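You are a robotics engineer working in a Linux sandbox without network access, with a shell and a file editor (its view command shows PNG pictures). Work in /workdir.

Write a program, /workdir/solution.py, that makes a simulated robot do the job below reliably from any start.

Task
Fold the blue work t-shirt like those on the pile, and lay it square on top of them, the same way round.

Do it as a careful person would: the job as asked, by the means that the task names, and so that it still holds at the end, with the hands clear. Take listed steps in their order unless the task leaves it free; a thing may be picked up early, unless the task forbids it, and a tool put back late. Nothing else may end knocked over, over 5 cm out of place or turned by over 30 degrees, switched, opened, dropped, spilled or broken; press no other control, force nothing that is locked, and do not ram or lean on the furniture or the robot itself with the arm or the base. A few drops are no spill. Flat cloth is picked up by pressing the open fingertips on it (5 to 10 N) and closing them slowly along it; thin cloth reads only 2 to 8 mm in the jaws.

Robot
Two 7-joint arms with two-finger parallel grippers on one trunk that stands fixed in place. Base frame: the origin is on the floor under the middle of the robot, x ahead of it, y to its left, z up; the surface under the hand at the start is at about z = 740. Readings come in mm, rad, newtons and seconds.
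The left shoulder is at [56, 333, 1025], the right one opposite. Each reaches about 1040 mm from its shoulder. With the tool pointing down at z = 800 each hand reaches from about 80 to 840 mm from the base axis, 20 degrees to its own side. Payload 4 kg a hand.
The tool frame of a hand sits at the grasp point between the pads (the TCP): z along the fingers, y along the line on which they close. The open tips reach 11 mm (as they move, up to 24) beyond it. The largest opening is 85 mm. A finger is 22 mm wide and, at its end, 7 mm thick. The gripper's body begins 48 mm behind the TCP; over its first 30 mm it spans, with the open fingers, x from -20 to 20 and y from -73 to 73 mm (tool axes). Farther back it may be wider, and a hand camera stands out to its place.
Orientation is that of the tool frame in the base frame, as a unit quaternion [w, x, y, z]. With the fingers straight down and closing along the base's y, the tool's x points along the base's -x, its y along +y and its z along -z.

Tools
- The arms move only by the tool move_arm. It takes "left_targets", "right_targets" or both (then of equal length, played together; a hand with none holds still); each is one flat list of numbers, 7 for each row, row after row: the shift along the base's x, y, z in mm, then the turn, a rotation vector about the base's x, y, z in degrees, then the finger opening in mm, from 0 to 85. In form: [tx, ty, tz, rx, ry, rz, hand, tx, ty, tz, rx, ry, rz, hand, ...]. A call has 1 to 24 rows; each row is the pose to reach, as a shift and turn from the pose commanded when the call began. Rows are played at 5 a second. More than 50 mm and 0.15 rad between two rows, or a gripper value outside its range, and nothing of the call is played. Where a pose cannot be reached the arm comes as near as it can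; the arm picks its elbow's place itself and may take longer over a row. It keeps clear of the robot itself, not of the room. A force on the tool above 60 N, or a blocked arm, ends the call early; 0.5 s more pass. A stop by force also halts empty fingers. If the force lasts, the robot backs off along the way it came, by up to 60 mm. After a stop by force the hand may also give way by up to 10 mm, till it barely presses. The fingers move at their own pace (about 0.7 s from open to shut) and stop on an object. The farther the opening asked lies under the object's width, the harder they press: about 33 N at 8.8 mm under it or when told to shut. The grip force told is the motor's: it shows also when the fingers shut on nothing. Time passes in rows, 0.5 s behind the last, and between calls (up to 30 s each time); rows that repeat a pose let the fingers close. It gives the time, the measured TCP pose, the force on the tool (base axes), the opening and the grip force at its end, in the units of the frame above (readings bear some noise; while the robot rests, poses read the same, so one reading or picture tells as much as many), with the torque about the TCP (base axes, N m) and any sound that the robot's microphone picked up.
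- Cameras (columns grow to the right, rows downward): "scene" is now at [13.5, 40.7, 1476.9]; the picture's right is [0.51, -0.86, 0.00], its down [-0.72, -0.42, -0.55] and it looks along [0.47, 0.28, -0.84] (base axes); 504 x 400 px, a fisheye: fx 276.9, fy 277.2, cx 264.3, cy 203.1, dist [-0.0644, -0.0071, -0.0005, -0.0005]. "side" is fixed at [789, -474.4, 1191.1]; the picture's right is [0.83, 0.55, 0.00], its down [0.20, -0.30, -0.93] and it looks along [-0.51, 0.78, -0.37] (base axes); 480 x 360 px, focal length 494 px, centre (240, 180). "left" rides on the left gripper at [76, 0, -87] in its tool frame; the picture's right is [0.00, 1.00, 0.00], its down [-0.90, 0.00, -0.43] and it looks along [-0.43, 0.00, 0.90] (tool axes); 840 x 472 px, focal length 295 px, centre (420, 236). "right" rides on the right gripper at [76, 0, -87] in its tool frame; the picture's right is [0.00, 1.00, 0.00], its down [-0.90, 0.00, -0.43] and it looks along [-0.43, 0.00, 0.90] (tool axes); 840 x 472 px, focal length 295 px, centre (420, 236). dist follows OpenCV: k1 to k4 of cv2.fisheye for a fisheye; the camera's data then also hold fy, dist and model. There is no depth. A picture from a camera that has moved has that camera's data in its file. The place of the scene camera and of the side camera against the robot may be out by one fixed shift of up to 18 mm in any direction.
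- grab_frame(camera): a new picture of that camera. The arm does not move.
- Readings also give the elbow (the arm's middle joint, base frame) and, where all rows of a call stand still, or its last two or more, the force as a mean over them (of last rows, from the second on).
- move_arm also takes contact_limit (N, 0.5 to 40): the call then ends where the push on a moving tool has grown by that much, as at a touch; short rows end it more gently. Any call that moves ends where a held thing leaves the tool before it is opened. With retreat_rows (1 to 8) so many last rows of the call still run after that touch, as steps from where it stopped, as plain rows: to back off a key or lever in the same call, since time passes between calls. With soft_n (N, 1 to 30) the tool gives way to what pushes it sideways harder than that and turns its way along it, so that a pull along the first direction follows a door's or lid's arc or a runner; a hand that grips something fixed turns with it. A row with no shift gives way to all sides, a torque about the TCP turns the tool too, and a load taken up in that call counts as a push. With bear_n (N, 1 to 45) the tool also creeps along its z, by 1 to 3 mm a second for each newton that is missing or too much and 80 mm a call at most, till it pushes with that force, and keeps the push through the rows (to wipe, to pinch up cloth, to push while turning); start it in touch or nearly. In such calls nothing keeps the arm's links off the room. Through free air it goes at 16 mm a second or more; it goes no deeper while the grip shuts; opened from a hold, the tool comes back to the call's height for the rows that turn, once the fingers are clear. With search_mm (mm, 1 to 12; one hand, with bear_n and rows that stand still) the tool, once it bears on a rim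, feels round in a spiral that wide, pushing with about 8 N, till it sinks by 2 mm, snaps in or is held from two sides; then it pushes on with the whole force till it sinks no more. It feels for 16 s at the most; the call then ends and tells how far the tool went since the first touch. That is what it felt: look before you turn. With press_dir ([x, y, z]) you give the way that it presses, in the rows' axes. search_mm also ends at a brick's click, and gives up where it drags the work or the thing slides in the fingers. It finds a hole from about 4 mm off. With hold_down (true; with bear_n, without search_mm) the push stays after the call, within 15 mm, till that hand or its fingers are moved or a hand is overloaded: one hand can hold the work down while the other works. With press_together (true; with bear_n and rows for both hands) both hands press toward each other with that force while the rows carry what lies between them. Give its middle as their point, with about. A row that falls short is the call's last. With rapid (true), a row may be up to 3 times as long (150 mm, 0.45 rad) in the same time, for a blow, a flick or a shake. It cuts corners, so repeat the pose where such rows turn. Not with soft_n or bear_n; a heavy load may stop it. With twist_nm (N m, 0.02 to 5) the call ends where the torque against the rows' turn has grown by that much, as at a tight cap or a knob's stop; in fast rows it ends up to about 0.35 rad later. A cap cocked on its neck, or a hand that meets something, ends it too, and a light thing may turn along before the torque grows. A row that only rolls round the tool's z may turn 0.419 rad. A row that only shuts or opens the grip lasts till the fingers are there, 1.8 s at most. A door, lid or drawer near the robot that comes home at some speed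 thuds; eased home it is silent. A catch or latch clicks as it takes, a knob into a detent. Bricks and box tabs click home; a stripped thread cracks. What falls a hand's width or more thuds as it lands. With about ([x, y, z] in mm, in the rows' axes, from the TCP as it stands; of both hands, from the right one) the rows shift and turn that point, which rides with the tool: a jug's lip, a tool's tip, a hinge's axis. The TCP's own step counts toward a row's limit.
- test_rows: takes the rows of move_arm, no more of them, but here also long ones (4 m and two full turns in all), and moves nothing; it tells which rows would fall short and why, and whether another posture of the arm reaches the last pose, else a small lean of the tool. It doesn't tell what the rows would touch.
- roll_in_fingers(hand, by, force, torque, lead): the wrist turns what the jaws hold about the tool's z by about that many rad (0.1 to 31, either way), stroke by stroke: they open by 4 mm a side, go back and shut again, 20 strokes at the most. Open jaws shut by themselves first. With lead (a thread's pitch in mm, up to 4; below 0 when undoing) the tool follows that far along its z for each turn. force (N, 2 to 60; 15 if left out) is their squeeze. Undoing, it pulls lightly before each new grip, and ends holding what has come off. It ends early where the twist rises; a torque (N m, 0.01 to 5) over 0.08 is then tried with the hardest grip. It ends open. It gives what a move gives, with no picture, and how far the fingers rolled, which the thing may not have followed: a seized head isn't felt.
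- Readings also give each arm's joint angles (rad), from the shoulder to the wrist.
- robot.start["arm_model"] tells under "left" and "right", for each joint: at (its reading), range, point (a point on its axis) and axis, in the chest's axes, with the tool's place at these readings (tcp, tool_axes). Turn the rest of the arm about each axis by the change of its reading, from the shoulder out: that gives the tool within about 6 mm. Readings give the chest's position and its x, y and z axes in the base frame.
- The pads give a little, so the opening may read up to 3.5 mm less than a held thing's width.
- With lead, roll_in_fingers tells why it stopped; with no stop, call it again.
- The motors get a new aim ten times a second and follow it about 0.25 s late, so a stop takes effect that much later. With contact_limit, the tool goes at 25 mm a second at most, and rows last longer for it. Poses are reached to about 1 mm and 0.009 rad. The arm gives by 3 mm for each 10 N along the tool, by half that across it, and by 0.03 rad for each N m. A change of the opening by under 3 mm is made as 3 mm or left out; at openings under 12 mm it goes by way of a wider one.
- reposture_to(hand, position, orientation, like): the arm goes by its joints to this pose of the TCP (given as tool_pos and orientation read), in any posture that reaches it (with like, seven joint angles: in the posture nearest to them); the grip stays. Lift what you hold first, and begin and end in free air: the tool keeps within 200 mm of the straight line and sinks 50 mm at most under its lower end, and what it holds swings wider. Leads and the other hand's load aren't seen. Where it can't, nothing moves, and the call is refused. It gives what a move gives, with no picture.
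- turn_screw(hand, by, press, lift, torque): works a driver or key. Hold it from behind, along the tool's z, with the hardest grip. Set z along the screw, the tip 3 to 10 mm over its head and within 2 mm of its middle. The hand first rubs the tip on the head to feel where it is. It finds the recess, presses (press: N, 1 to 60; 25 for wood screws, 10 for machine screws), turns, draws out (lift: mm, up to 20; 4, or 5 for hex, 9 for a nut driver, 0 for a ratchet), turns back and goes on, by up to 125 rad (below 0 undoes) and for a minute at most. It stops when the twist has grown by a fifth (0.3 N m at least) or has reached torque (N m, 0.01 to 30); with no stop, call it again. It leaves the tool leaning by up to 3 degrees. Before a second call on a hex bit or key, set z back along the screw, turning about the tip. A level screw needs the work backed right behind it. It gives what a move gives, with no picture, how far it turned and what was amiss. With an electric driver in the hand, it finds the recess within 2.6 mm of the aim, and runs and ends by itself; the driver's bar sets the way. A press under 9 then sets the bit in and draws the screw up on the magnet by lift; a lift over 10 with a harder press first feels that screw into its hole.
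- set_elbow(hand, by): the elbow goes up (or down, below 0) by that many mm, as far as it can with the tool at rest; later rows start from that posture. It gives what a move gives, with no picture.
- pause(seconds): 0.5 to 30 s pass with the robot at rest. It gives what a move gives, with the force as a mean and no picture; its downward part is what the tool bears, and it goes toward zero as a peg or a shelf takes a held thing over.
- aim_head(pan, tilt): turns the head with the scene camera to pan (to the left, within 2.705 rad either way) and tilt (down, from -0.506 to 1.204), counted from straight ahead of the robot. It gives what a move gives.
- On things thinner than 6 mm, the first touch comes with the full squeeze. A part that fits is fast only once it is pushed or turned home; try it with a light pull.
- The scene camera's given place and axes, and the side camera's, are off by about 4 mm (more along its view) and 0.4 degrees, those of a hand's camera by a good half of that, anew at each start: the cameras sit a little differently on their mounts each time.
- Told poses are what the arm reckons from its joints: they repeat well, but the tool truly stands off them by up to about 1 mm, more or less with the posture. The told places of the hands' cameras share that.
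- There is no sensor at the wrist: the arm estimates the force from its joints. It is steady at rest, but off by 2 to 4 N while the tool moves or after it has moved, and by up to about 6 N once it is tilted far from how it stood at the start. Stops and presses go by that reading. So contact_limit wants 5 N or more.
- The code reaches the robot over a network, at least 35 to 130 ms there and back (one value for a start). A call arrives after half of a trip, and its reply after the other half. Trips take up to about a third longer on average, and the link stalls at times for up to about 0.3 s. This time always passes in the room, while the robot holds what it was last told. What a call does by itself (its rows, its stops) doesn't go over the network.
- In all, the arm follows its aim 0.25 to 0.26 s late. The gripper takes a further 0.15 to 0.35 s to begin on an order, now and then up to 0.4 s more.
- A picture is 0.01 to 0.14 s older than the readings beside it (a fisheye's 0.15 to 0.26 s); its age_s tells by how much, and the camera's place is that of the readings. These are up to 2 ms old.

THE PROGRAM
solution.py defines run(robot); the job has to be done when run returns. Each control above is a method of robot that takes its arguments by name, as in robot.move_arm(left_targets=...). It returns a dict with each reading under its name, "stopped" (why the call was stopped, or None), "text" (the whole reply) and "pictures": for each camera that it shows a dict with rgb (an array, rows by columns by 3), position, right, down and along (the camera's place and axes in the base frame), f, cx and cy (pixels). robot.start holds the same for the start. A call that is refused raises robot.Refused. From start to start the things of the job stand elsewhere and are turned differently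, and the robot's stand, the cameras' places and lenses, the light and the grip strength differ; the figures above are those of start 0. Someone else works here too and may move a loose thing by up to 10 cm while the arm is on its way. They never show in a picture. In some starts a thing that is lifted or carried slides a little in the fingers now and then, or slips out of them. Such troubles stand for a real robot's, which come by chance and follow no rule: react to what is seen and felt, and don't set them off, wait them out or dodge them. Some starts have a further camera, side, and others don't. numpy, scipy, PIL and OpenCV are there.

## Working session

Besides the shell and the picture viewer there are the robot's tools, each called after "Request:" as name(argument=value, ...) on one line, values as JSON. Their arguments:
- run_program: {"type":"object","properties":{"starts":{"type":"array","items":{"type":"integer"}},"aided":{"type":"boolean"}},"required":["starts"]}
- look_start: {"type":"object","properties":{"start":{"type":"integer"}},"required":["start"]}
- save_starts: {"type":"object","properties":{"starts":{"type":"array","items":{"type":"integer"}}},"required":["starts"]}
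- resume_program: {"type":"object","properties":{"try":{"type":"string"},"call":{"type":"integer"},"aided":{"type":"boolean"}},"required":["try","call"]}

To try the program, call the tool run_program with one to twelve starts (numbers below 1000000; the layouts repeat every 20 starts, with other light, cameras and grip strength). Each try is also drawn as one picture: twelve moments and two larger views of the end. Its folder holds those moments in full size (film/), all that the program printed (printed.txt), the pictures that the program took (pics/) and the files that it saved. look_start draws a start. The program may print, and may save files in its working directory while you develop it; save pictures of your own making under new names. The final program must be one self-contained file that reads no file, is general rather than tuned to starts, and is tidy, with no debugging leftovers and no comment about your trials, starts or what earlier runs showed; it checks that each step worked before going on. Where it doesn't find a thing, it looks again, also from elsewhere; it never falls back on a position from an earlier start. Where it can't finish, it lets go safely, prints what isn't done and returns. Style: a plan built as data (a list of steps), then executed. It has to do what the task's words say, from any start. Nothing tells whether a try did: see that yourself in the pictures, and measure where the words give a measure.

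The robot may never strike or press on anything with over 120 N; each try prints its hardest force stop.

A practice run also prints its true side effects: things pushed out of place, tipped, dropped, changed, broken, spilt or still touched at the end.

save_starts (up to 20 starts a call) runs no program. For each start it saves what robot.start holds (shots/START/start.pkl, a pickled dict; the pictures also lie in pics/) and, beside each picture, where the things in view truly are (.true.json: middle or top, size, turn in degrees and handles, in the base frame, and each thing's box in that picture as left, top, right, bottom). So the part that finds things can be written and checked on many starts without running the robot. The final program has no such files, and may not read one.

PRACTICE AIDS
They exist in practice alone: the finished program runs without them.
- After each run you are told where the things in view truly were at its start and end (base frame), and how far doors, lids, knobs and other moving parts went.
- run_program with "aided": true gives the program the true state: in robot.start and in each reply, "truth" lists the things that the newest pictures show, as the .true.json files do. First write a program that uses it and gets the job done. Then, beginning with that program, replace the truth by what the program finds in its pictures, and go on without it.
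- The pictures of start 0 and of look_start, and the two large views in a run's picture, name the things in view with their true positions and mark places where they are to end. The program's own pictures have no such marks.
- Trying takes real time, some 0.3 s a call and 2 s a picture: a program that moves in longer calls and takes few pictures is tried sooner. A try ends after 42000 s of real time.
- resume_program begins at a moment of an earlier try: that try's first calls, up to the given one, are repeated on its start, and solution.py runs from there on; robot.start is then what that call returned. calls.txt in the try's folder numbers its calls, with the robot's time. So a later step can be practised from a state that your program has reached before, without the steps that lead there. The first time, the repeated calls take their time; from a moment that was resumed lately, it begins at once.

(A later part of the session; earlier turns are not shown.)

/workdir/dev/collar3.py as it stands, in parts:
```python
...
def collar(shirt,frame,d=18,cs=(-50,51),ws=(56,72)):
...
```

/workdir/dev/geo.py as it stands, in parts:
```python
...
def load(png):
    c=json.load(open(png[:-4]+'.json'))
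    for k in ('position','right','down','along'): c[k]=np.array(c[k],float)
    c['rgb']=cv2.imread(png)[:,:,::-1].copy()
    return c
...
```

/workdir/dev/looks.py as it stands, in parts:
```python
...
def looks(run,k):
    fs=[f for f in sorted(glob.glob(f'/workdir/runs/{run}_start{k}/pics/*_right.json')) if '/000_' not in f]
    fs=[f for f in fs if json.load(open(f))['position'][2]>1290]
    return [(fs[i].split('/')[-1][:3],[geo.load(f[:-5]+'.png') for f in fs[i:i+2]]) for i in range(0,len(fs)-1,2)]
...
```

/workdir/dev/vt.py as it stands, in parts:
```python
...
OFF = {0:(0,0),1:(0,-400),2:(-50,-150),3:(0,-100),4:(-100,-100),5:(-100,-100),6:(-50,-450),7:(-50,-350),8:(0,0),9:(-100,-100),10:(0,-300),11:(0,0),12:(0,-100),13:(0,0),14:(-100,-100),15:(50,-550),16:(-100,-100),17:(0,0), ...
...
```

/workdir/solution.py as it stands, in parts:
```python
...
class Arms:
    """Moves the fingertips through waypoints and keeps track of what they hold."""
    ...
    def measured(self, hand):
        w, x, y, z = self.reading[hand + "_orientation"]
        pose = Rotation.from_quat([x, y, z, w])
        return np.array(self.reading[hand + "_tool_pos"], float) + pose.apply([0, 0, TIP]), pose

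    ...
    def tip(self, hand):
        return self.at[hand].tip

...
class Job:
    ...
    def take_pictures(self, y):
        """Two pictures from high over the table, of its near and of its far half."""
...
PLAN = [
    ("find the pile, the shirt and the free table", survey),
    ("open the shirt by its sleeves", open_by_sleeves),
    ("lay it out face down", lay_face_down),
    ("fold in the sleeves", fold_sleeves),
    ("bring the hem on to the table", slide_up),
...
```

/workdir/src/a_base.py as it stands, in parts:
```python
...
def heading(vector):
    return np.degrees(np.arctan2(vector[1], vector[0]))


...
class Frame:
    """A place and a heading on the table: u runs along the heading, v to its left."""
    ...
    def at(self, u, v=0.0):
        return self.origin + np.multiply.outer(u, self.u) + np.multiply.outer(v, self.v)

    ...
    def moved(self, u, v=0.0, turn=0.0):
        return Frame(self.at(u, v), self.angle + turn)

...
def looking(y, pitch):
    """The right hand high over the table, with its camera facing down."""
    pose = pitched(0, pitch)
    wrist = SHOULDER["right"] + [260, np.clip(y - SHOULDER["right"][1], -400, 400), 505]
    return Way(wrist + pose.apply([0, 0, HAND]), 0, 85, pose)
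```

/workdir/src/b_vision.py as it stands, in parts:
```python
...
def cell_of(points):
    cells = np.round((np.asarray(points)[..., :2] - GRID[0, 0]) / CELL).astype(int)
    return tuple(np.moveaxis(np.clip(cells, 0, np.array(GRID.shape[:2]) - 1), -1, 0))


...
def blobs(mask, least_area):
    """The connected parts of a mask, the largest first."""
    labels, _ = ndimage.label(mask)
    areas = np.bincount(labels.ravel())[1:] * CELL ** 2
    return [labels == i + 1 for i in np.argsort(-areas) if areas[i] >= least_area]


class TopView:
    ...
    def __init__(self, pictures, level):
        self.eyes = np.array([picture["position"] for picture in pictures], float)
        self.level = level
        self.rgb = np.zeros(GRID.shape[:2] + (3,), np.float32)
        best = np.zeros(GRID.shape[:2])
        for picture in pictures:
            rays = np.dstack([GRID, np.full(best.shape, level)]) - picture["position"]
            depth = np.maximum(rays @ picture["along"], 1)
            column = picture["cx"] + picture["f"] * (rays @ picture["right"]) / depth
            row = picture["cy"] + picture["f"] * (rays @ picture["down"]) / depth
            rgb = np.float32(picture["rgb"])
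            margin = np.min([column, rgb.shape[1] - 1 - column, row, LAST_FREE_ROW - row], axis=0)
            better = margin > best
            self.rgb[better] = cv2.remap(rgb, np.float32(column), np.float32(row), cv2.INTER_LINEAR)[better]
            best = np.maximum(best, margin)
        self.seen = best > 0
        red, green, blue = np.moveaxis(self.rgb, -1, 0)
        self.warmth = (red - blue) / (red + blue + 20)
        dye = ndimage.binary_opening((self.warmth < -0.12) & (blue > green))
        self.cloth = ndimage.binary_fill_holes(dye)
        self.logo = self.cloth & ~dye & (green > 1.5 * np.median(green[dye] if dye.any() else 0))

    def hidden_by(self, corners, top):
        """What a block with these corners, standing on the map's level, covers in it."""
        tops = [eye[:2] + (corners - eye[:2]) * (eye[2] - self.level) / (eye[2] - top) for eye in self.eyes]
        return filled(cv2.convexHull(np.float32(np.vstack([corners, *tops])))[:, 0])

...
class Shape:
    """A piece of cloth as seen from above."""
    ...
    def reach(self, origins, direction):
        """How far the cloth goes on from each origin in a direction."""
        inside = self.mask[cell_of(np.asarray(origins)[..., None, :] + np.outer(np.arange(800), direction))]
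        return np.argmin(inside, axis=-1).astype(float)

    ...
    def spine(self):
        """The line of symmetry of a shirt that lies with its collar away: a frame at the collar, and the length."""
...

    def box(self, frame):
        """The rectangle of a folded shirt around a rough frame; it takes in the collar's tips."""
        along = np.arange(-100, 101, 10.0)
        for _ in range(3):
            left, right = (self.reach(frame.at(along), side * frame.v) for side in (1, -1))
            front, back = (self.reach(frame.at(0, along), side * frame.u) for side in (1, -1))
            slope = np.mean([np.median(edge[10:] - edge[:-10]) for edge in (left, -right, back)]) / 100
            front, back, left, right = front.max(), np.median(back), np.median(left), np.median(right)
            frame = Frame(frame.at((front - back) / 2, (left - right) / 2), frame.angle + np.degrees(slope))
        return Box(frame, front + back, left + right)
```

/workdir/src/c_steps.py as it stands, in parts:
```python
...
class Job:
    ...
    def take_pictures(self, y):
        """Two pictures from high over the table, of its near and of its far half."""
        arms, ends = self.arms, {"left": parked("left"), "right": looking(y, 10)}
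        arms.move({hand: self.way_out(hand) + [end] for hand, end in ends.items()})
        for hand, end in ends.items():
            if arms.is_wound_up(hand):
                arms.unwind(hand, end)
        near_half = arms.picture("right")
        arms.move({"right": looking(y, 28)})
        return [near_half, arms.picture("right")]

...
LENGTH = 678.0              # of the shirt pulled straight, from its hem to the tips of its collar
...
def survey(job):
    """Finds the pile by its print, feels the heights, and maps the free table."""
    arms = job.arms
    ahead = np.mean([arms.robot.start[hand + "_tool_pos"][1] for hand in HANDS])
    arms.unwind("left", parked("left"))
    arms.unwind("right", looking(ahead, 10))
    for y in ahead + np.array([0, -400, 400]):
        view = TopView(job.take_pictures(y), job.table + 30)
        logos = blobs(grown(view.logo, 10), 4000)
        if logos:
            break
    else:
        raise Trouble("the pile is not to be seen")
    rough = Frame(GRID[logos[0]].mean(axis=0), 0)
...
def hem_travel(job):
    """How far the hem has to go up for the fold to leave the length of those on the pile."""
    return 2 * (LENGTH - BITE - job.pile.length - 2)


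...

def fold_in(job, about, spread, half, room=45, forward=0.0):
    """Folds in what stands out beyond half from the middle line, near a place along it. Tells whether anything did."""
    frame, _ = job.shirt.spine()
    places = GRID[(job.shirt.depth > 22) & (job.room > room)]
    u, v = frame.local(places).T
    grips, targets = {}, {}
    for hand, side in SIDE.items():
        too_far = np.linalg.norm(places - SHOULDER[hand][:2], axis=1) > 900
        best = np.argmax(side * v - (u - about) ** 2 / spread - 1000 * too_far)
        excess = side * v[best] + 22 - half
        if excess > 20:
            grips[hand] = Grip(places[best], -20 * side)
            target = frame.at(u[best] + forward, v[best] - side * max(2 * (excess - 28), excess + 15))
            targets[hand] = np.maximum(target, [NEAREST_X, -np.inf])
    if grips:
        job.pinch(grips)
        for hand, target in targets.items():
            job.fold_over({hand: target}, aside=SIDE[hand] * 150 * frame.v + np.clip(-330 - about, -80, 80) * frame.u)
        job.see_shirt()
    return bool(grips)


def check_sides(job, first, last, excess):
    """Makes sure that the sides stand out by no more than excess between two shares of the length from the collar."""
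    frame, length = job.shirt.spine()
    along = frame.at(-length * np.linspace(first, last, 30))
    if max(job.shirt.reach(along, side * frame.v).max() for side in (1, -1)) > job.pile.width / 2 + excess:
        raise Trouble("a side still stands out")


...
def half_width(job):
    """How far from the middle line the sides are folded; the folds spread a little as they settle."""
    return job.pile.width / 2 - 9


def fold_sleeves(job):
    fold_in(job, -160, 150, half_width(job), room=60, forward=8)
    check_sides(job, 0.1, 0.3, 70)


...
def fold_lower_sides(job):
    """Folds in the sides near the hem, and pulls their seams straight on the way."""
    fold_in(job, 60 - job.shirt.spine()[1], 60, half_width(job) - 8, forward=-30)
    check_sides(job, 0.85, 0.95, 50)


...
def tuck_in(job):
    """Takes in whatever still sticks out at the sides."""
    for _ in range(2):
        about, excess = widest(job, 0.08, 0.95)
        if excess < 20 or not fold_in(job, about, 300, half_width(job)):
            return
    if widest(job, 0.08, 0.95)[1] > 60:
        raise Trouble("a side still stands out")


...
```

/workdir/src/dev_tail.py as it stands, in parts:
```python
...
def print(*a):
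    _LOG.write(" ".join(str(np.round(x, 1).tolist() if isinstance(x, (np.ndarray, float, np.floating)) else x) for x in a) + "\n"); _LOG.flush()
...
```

View /workdir/v/m.png

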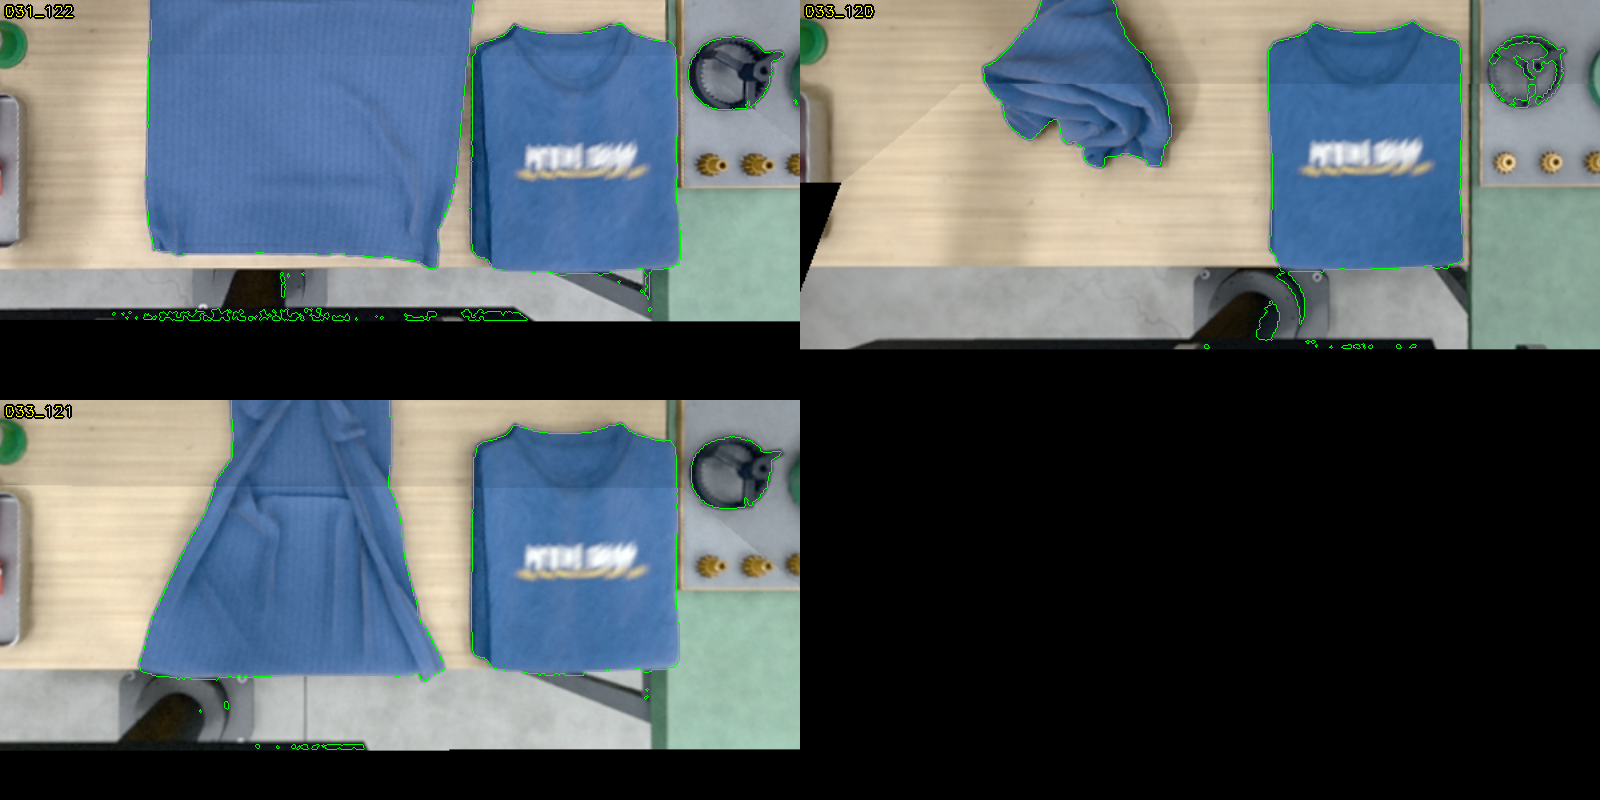

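```bash
cd /workdir && cp src/a_base.py old/a_base_033.py; cp src/b_vision.py old/b_vision_033.py; cp src/c_steps.py old/c_steps_033.py
python3 - <<'EOF'
import re
p='src/b_vision.py'; s=open(p).read()
s=s.replace("""        dye = ndimage.binary_opening((self.warmth < -0.12) & (blue > green))
""","""        cloth_warmth = np.median(np.append(self.warmth[self.warmth < -0.25], -0.25))
        dye = ndimage.binary_opening((self.warmth < 0.42 * cloth_warmth) & (blue > green))
""")
s=s.replace('''    def box(self, frame):
''','''    def collar_offset(self, frame):
        """How far to the left of the spine the collar's middle lies, going by its two tips; 0 if they do not show."""
        across = np.arange(-170, 171, 2.0)
        outline = self.reach(frame.at(-130, across), frame.u)
        sharpness = np.minimum(2 * outline[9:-9] - outline[:-18] - outline[18:], 35)
        middle, half = np.meshgrid(np.arange(-50, 51, 2.0), np.arange(56, 71, 2.0))
        score = sum(np.interp(middle + side * half, across[9:-9], sharpness) for side in (1, -1))
        return middle.flat[np.argmax(score)] if score.max() > 36 else 0.0

    def box(self, frame):
''')
open(p,'w').write(s)
p='src/c_steps.py'; s=open(p).read()
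s=s.replace('''def fold_in(job, about, spread, half, room=45, forward=0.0):
    """Folds in what stands out beyond half from the middle line, near a place along it. Tells whether anything did."""
    frame, _ = job.shirt.spine()
''','''def fold_in(job, frame, about, spread, half, room=45, forward=0.0):
    """Folds in what stands out beyond half from a frame's axis, near a place along it. Tells whether anything did."""
''')
s=s.replace('''    fold_in(job, -160, 150, half_width(job), room=60, forward=8)
''','''    """Folds in the sleeves about the line from the middle of the hem to the middle of the collar."""
    frame, _ = job.shirt.spine()
    offset = job.shirt.collar_offset(frame)
    fold_in(job, frame.moved(0, offset, heading((LENGTH, offset))), -160, 150, half_width(job), room=60, forward=8)
''')
s=s.replace('''    fold_in(job, 60 - job.shirt.spine()[1], 60, half_width(job) - 8, forward=-30)
''','''    frame, length = job.shirt.spine()
    fold_in(job, frame, 60 - length, 60, half_width(job) - 8, forward=-30)
''')
s=s.replace("not fold_in(job, about, 300, half_width(job))","not fold_in(job, job.shirt.spine()[0], about, 300, half_width(job))")
s=s.replace("looking(y, 10)","looking(y, 6)").replace("looking(ahead, 10)","looking(ahead, 6)")
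open(p,'w').write(s)
EOF
diff old/c_steps_033.py src/c_steps.py; grep -h "trouble" runs/0{2[4-9],3*}_*/printed.txt | sed 's/[0-9]\+/N/g' | cut -c1-110 | sort | uniq -c | sort -rn | head -20
cat > dev/cmp.py <<'EOF'
exec(open('/workdir/dev/looks.py').read().split("if __name__")[0])
old={}; exec(open('/workdir/old/a_base_033.py').read()+open('/workdir/old/b_vision_033.py').read(),old)
for a in sys.argv[1:]:
    r,k=a.split('_'); k=int(k); dx,dy=OFF[k%20]; L=looks(r,k); T=Frame((481+dx,-352+dy),1); out=[]
    corners=T.at(np.array([-1,-1,1,1])*(180+12)+6,np.array([-1,1,1,-1])*(139+10))
    for TV in (old['TopView'],TopView):
        v=TV(L[1][1],769); m=[m for m in blobs(v.cloth,30000) if m[cell_of(T.origin)]][0]; b=Shape(m).box(T)
        out.append(f'pile {b.length:.0f}x{b.width:.0f} logo {v.logo.sum()*4}')
    for name,P in L[2:12]:
        ms=[]
        for TV in (old['TopView'],TopView):
            v=TV(P,745); b=blobs(v.cloth&~v.hidden_by(corners,779),15000); ms.append(b[0] if b else v.cloth&False)
        d=ndimage.distance_transform_edt(~ms[1])[ms[0]].max()*2 if ms[1].any() else -1
        t=f'{d:.0f}'
        s=Shape(ms[1]) if ms[1].any() else None
        if s and s.area>200000:
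            f,ln=s.spine()
            if s.area>380*ln and ln>500: t+=f'(c{s.collar_offset(f):.0f})'
        out.append(t)
    print(a,' | '.join(out),flush=True)
EOF
echo 031_122 031_123 031_126 031_127 031_130 031_135 033_120 033_121 033_124 033_138 033_146 033_155 028_100 028_101 028_102 028_104 028_115 028_119 026_80 026_81 026_82 026_84 026_95 026_99 | xargs -n 6 -P 4 python3 dev/cmp.py
```

```text
38c38
<         arms, ends = self.arms, {"left": parked("left"), "right": looking(y, 10)}
---
>         arms, ends = self.arms, {"left": parked("left"), "right": looking(y, 6)}
240c240
<     arms.unwind("right", looking(ahead, 10))
---
>     arms.unwind("right", looking(ahead, 6))
344,346c344,345
< def fold_in(job, about, spread, half, room=45, forward=0.0):
<     """Folds in what stands out beyond half from the middle line, near a place along it. Tells whether anything did."""
<     frame, _ = job.shirt.spine()
---
> def fold_in(job, frame, about, spread, half, room=45, forward=0.0):
>     """Folds in what stands out beyond half from a frame's axis, near a place along it. Tells whether anything did."""
388c387,390
<     fold_in(job, -160, 150, half_width(job), room=60, forward=8)
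---
>     """Folds in the sleeves about the line from the middle of the hem to the middle of the collar."""
>     frame, _ = job.shirt.spine()
>     offset = job.shirt.collar_offset(frame)
>     fold_in(job, frame.moved(0, offset, heading((LENGTH, offset))), -160, 150, half_width(job), room=60, forward=8)
407c409,410
<     fold_in(job, 60 - job.shirt.spine()[1], 60, half_width(job) - 8, forward=-30)
---
>     frame, length = job.shirt.spine()
>     fold_in(job, frame, 60 - length, 60, half_width(job) - 8, forward=-30)
429c432
<         if excess < 20 or not fold_in(job, about, 300, half_width(job)):
---
>         if excess < 20 or not fold_in(job, job.shirt.spine()[0], about, 300, half_width(job)):
      3 trouble: an arm did not get through (N mm short)
      1 trouble: an arm did not get through (stopped in row N (left hand): the force on the tool passed its limit at N
028_100 pile 360x276 logo 7400 | pile 357x274 logo 7720 | 3 | 3 | 3 | 2(c-4) | 2 | 3 | 2 | 2 | 2 | 6
031_122 pile 362x277 logo 6264 | pile 360x274 logo 6948 | 3 | 3 | 2 | 2(c0) | 2 | 2 | 2 | 2 | 43 | 2
026_80 pile 361x276 logo 6368 | pile 360x275 logo 7140 | 2 | 3 | 2 | 2(c14) | 2 | 2 | 2 | 2 | 2 | 2
033_120 pile 361x276 logo 6868 | pile 358x275 logo 7636 | 2 | 2 | 2 | 2(c-10) | 2 | 2 | 2 | 2 | 2 | 2
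026_81 pile 359x276 logo 6608 | pile 356x275 logo 7208 | 4 | 4 | 2 | 9(c-46) | 6 | 2 | 2 | 2 | 3 | 2
031_123 pile 358x276 logo 6716 | pile 358x276 logo 7072 | 4 | 4 | 2 | 2(c6) | 2 | 2 | 2 | 2 | 2 | 3
028_101 pile 360x277 logo 7044 | pile 358x277 logo 7380 | 2 | 2 | 2 | 4(c36) | 6 | 2 | 2 | 2 | 2 | 2
033_121 pile 362x274 logo 6808 | pile 358x274 logo 7516 | 3 | 2 | 2 | 8(c6) | 6 | 2 | 2 | 2 | 2 | 3
031_126 pile 355x276 logo 7284 | pile 354x274 logo 7360 | 3 | 4 | 2 | 4(c-2) | 10 | 2 | 10 | 10 | 10
026_82 pile 359x274 logo 6228 | pile 358x274 logo 6880 | 2 | 2 | 3 | 3 | 2 | 2 | 2 | 4
028_102 pile 359x277 logo 6752 | pile 359x274 logo 7060 | 6 | 4 | 2 | 2(c28) | 2 | 2 | 2 | 2 | 2 | 2
033_124 pile 359x276 logo 7460 | pile 358x275 logo 7572 | 3 | 3 | 2 | 2(c-28) | 3 | 2 | 2 | 2 | 2 | 10
031_127 pile 361x276 logo 6760 | pile 357x274 logo 7176 | 4 | 4 | 2 | 2(c0) | 2 | 2 | 2 | 2 | 2 | 4
026_84 pile 363x280 logo 7292 | pile 361x277 logo 7552 | 3 | 3 | 2 | 2(c0) | 2 | 2 | 2 | 4 | 4 | 2
028_104 pile 359x276 logo 6304 | pile 358x273 logo 6792 | 3 | 3 | 2 | 2(c-20) | 2 | 2 | 2 | 2 | 2 | 4
031_130 pile 356x273 logo 7396 | pile 354x272 logo 7796 | 2 | 3 | 2 | 3(c-42) | 4 | 2 | 2 | 2 | 2 | 2
033_138 pile 360x276 logo 6636 | pile 358x276 logo 7072 | 2 | 2 | 3 | 2(c8) | 2 | 2 | 2 | 2 | 2 | 4
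033_146 pile 360x280 logo 6428 | pile 358x278 logo 6900 | 4 | 3 | 3 | 4(c10) | 4 | 2 | 2 | 2 | 2 | 3
026_95 pile 358x287 logo 7472 | pile 355x287 logo 7740 | 4 | 4 | 2 | 2(c-10) | 8 | 2 | 2 | 2 | 2 | 2
031_135 pile 358x284 logo 7316 | pile 357x284 logo 7484 | 2 | 2 | 2 | 2(c-26) | 6 | 2 | 2 | 4 | 2 | 2
026_99 pile 361x281 logo 7116 | pile 359x280 logo 7416 | 3 | 3 | 2 | 3 | 4 | 4 | 3
028_115 pile 358x284 logo 6976 | pile 355x284 logo 7156 | 4 | 4 | 2 | 2(c-6) | 2 | 2 | 2 | 2 | 2 | 2
033_155 pile 359x284 logo 6632 | pile 360x284 logo 6900 | 3 | 4 | 2 | 2(c-2) | 4 | 2 | 2 | 2 | 2 | 2
028_119 pile 358x278 logo 6940 | pile 357x277 logo 7448 | 2 | 2 | 3 | 2(c-2) | 2 | 2 | 2 | 2 | 2 | 2
```

```bash
cd /workdir && ls runs/033_start146 runs/033_start146/film | head -50; ls runs/033_start146/pics | tail -5; ls runs/030_start0 runs/030_start0/pics | tail -8; python3 - <<'EOF'
import json,glob
f=sorted(glob.glob('/workdir/shots/0/pics/*scene*.true.json')+glob.glob('/workdir/shots/0/*.true.json'))
print(f)
for t in json.load(open(f[0])) if f else []: print(t)
EOF
```

```text
runs/033_start146:
calls.txt
film
film.png
pics
printed.txt
solution.py

runs/033_start146/film:
00_0s.png
01_27s.png
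02_46s.png
03_78s.png
04_109s.png
05_135s.png
06_166s.png
07_202s.png
08_239s.png
09_299s.png
10_358s.png
11_408s.png
208_right.png
215_right.json
215_right.png
217_right.json
217_right.png
000_left.json
000_left.png
000_right.json
000_right.png
000_scene.json
000_scene.png
000_side.json
000_side.png
['/workdir/shots/0/pics/000_scene.true.json']
time_s
things
```

```bash
cd /workdir && python3 -c "
import json
for t in json.load(open('shots/0/pics/000_scene.true.json'))['things']: print(t)
"
```

```text
{'name': 'blue work t-shirt', 'centre': [571.0, 43.0, 777.0], 'corners': [[446.0, -49.0, 751.0], [647.0, -17.0, 798.0], [696.0, 135.0, 742.0], [522.0, 190.0, 741.0]], 'top_z': 848.0, 'own_corners': [[466.0, 22.0, 742.0], [571.0, 77.0, 742.0], [502.0, 172.0, 741.0], [513.0, -3.0, 741.0]], 'lies_open': 0.14, 'neck': [696.0, 124.0, 742.0], 'box': [306, 164, 384, 247]}
{'name': 'folded blue t-shirt', 'centre': [481.0, -352.0, 769.0], 'size': [286.0, 372.0, 20.0], 'yaw': -89.0, 'tilt': 0, 'foot_top_z': [760.0, 779.0], 'box': [391, 217, 479, 353]}
{'name': 'folded blue t-shirt', 'centre': [498.0, -347.0, 749.0], 'size': [286.0, 372.0, 20.0], 'yaw': -91.0, 'tilt': 0, 'foot_top_z': [736.0, 762.0], 'box': [386, 219, 472, 351]}
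{'name': 'red towel', 'centre': [482.0, 597.0, 767.0], 'corners': [[415.0, 658.0, 770.0], [409.0, 495.0, 745.0], [587.0, 518.0, 760.0], [577.0, 715.0, 741.0]], 'top_z': 815.0, 'own_corners': [[453.0, 618.0, 745.0], [409.0, 495.0, 745.0], [559.0, 553.0, 768.0], [577.0, 715.0, 741.0]], 'lies_open': 0.25, 'box': [175, 127, 235, 182]}
{'name': 'brush pot', 'centre': [636.0, 495.0, 765.0], 'size': [71.0, 71.0, 50.0], 'yaw': -90.0, 'tilt': 0, 'foot_top_z': [740.0, 790.0], 'box': [237, 128, 256, 148]}
{'name': 'steel tray', 'centre': [447.0, 587.0, 752.0], 'size': [260.0, 225.0, 25.0], 'yaw': -90.0, 'tilt': 0, 'foot_top_z': [740.0, 765.0], 'box': [153, 131, 243, 200]}
```

View /workdir/runs/033_start146/film.png

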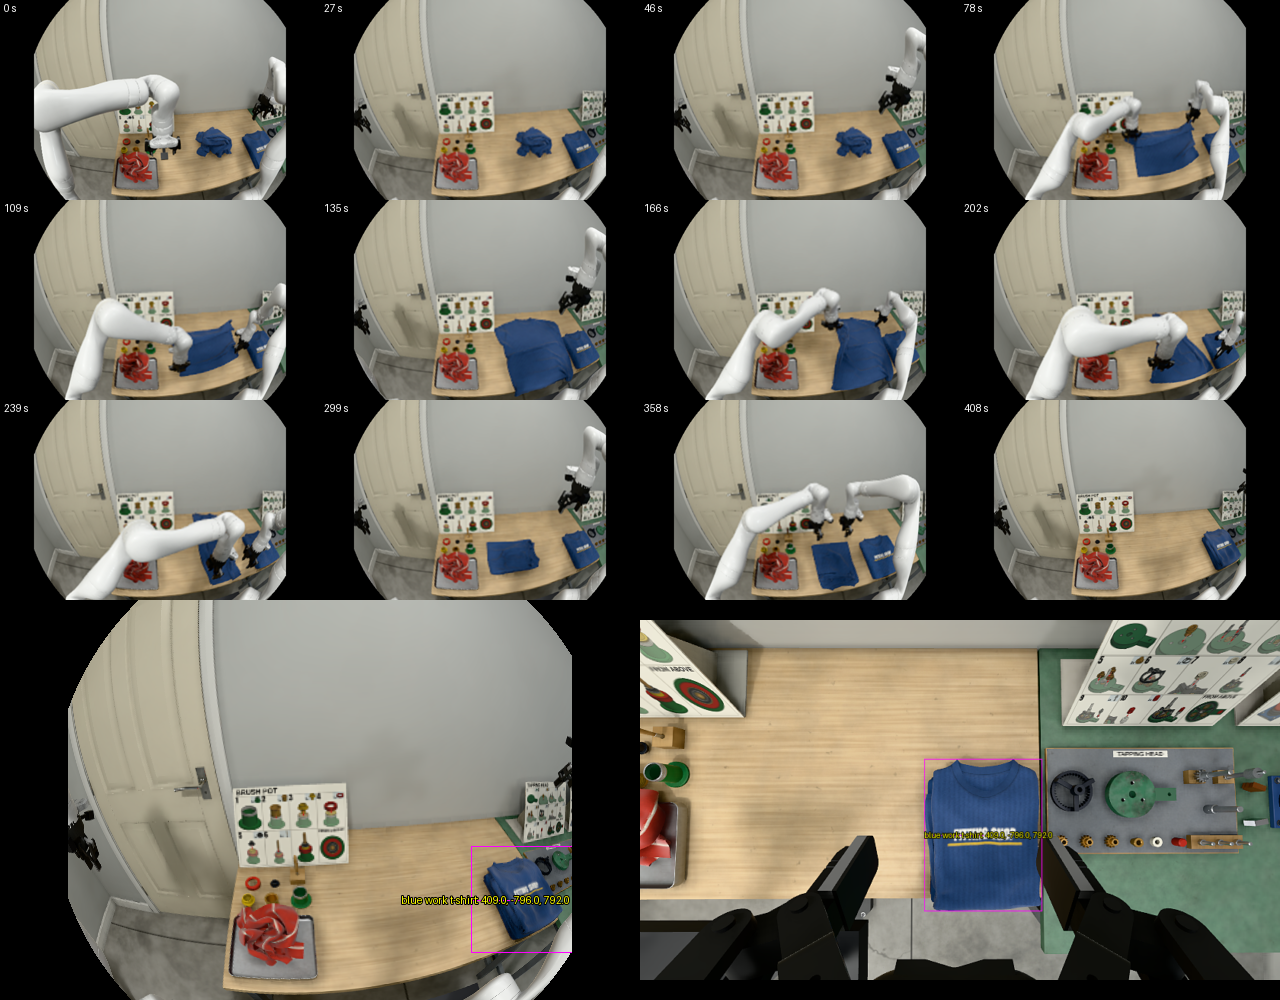

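```bash
cd /workdir && sed -i 's/return 2 \* (LENGTH - BITE - job.pile.length - 2)/return 2 * (LENGTH - BITE - job.pile.length - 4)/; s|return job.pile.width / 2 - 9|return job.pile.width / 2 - 8|' src/c_steps.py && cat src/a_base.py src/b_vision.py src/c_steps.py > solution.py && cat dev/dry.py | head -70; python3 dev/dry.py 6 18 1 0 4 15 | grep -v "^step\|^grep"
```

```text
import sys,pickle,runpy,numpy as np,json,glob,os,cv2
from scipy.spatial.transform import Rotation as Rot
OFF = {0:(0,0),1:(0,-400),2:(-50,-150),3:(0,-100),4:(-100,-100),5:(-100,-100),6:(-50,-450),7:(-50,-350),8:(0,0),9:(-100,-100),10:(0,-300),11:(0,0),12:(0,-100),13:(0,0),14:(-100,-100),15:(50,-550),16:(-100,-100),17:(0,0),18:(-100,-400),19:(-100,-450)}
def rect(x0,x1,y0,y1): return np.array([[x0,y0],[x0,y1],[x1,y1],[x1,y0]],float)
def sym(h): h=np.array(h,float); return np.vstack([h,h[::-1]*[1,-1]])
def place(p,o,a): c,s=np.cos(np.radians(a)),np.sin(np.radians(a)); return p@np.array([[c,s],[-s,c]])+o
TOP=[(-24,0),(-20,50),(0,80),(-18,95)]
class Fake:
    class Refused(Exception): pass
    def __init__(s,k):
        s.start=pickle.load(open(f'/workdir/shots/{k}/start.pkl','rb')); s.st=dict(s.start); s.st['stopped']=None; s.off=np.array(OFF[k%20],float)
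        s.pile=np.array([481,-352.])+s.off; s.ptop=779; s.said=set()
        s.shirt=np.array([[445,-45],[470,-10],[450,50],[520,110],[490,150],[530,195],[570,160],[700,130],[715,0],[530,-80]],float)+s.off
        s.o,s.a,s.len=None,0,650
    def R(s,h): q=s.st[h+'_orientation']; return Rot.from_quat(list(q[1:])+[q[0]])
    def tip(s,h): return np.array(s.st[h+'_tool_pos'])+s.R(h).apply([0,0,22])
    def step(s):
        f=sys._getframe(); names=[]
        while f: names.append(f.f_code.co_name); f=f.f_back
        return names[names.index('run')-1], names
    def say(s,*a):
        if a[:3] not in s.said: s.said.add(a[:3]); print('   ',*a)
    def move_arm(s,**kw):
        step,names=s.step(); s.st['stopped']=None; tr={}; before={h:s.tip(h) for h in('left','right')}
        for h in('left','right'):
            q0=s.R(h); p0=np.array(s.st[h+'_tool_pos'])
            if h+'_targets' not in kw: tr[h]=(p0[None],Rot.concatenate([q0])); continue
            r=np.array(kw[h+'_targets']).reshape(-1,7);assert len(r)<=24 and np.isfinite(r).all()
            a=np.vstack([np.zeros(7),r])
            assert np.linalg.norm(np.diff(a[:,:3],axis=0),axis=1).max()<=50,'step'
            R=Rot.from_rotvec(a[:,3:6],degrees=True);assert (R[1:]*R[:-1].inv()).magnitude().max()<=0.15,'turn'
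            tr[h]=(p0+a[:,:3],R*q0)
            n=np.linalg.norm(p0+a[:,:3]-(R*q0).apply([0,0,310.])-[60,330 if h=='left' else -330,1025],axis=1)
            if n.max()>722 or n.min()<262: s.say('reach',step,h,round(n.min()),round(n.max()),np.round(p0+r[-1,:3]))
            s.st[h+'_tool_pos']=list(p0+r[-1,:3]);rows=len(r)
            q=(R[-1]*q0).as_quat();s.st[h+'_orientation']=[q[3],*q[:3]]
            s.st[h+'_grip_width']=max(r[-1,6],3);s.st[h+'_finger_force']=30
            if 'press' in names:
                lean=np.degrees(np.arccos(min(1,-s.R(h).apply([0,0,1])[2])))
                if lean>24: s.say('lean',step,h,round(lean))
            if 'contact_limit' in kw:
                t=s.tip(h); z=s.ptop if (np.abs(t[:2]-s.pile)<[180,138]).all() else (729 if r[-1,6]>80 else 741)
                if t[2]<z:
                    s.st[h+'_tool_pos'][2]+=z-t[2]; s.st['stopped']='changed by'
                    lean=np.degrees(np.arccos(min(1,-s.R(h).apply([0,0,1])[2])))
                    if lean>24: s.say('lean',step,h,round(lean))
        pts=np.array([[0,0,0],[0,0,-80],[0,0,-160],[0,0,-240],[0,0,-310],[76,0,-87.]])
        P={h:np.stack([tr[h][0]+tr[h][1].apply(p) for p in pts],1) for h in tr}
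        d=np.linalg.norm(P['left'][:,:,None]-P['right'][:,None],axis=-1).min()
        if d<135: s.say('close',step,'',round(d))
        for h in P:
            q=P[h]-[*s.off,0]
            if ((q[...,0]>795-35+0.3*(q[...,2]-740))&(q[...,1]>312-50)&(q[...,2]<1040)).any(): s.say('stand',step,h)
        s.st['t']+=rows*0.2+0.6
        mid=(s.tip('left')+s.tip('right'))[:2]/2
        if step=='open_by_sleeves' and 'release' in names: s.shirt=place(sym([(0,0),(0,290),(-60,290),(-80,235),(-340,220),(-340,0)]),s.off+[700,122],3)
        if step=='lay_face_down' and 'carry' in names and s.tip('left')[2]>1400: s.a=np.degrees(np.arctan2(*(s.tip('left')-s.tip('right'))[1::-1]))-90; s.o=mid
        if step=='lay_face_down' and 'carry' in names and s.tip('left')[2]<800:
            s.len=min(np.linalg.norm(s.o-mid)+24,s.o[0]-300-s.off[0]); s.half=TOP+[(-80,230),(-150,285),(-280,260),(-285,235),(-999,225),(-999,0)]; s.say('landing','','',np.round(s.o-s.off),round(s.a),round(s.len))
        if step=='fold_sleeves' and 'release' in names: s.half=TOP+[(-40,138),(-250,142),(-600,225),(-999,225),(-999,0)]
        if step=='slide_up' and 'slide' in names and s.o[0]<980+s.off[0]: s.o=place(np.array([[985+s.off[0]-s.o[0],0]]),s.o,s.a)[0]; s.len=670
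        if step=='fold_lower_sides' and 'release' in names: s.half=TOP+[(-40,138),(-250,142),(-400,175),(-600,120),(-999,120),(-999,0)]
        if step=='draw_in_seams' and 'release' in names: s.half=TOP+[(-40,138),(-250,142),(-999,130),(-999,0)]
        if step=='fold_in_half' and 'release' in names and s.len>400: s.half=TOP+[(-40,138),(-999,140),(-999,0)]; s.len=370; s.o=place(np.array([[100.,0]]),mid,s.a)[0]
        if step.startswith('turn_') and 'slide' in names and 'bear_n' in kw and 'press' not in names: s.a=-90 if s.a>-45 else -180; s.o=place(np.array([[195.,0]]),mid,s.a)[0]
        if step=='lay_on_pile' and 'carry' in names and np.abs(mid-s.pile)[1]<50: s.o=None; s.shirt=None; s.ptop=799
        for h in tr:
            if h+'_targets' in kw and 'take_edges' in names and kw[h+'_targets'][-1]==0: s.st[h+'_grip_width']=8
        if 'push_pile' in names and 'contact_limit' not in kw and s.tip('right')[2]<745 and before['right'][2]<745:
            y=s.tip('right')[1]; s.pile[1]=max(s.pile[1],y+149) if before['right'][1]<s.pile[1] else min(s.pile[1],y-149); s.say('pile',step,'',np.round(s.pile-s.off))
layout 6
    landing   [895.  30.] -2 595
    lean turn_round left 26
    pile bring_pile_near  [ 481. -134.]
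    close lay_on_pile  132
    pile put_pile_back  [ 481. -343.]
done
   t 325
layout 18
    landing   [955.  10.] -4 629
    pile bring_pile_near  [ 481. -214.]
    close lay_on_pile  128
    pile put_pile_back  [ 481. -343.]
done
   t 307
layout 1
    landing   [865.  64.] 0 565
    pile bring_pile_near  [ 481. -143.]
    close lay_on_pile  135
    pile put_pile_back  [ 481. -344.]
done
   t 320
layout 0
    landing   [955.  10.] -4 629
    close fold_in_half  131
    close lay_on_pile  124
    close check_pile  128
done
   t 245
layout 4
    landing   [955.   5.] -4 629
    close draw_in_seams  131
    close fold_in_half  122
    close lay_on_pile  124
done
   t 247
layout 15
    lean open_by_sleeves left 32
    landing   [784. 124.] 0 484
    lean draw_in_seams left 32
    lean turn_round left 32
    pile bring_pile_near  [481. -67.]
    lean lay_on_pile left 48
    pile put_pile_back  [ 481. -276.]
done
   t 338grep: log.txt: No such file or directory
grep: log.txt: No such file or directory
grep: log.txt: No such file or directory
grep: log.txt: No such file or directory
grep: log.txt: No such file or directory
grep: log.txt: No such file or directory
grep: log.txt: No such file or directory
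grep: log.txt: No such file or directory
grep: log.txt: No such file or directory
grep: log.txt: No such file or directory
grep: log.txt: No such file or directory
grep: log.txt: No such file or directory
```

```bash
cd /workdir && cp solution.py old/solution_034.py && cat >> solution.py <<'EOF'


_pic = Arms.picture
def _picture(self, camera):
    print("   look", np.round(self.reading["right_tool_pos"]), np.round(self.reading["right_joint angles"], 2),
          "err", np.round(np.linalg.norm(self.measured("right")[0] - self.tip("right")), 1))
    return _pic(self, camera)
Arms.picture = _picture
def _show(job):
    print(job.pile.frame.origin, job.pile.frame.angle, job.pile.length, job.pile.width, job.near, job.far, job.left, job.right, job.table, job.pile_top)
    job.take_pictures(job.pile.frame.origin[1] + 250)
    job.take_pictures(job.middle + 140)
PLAN[1:] = [("show", _show)]
def lay_on_pile(job): pass
EOF
```

```text
(no output)
```

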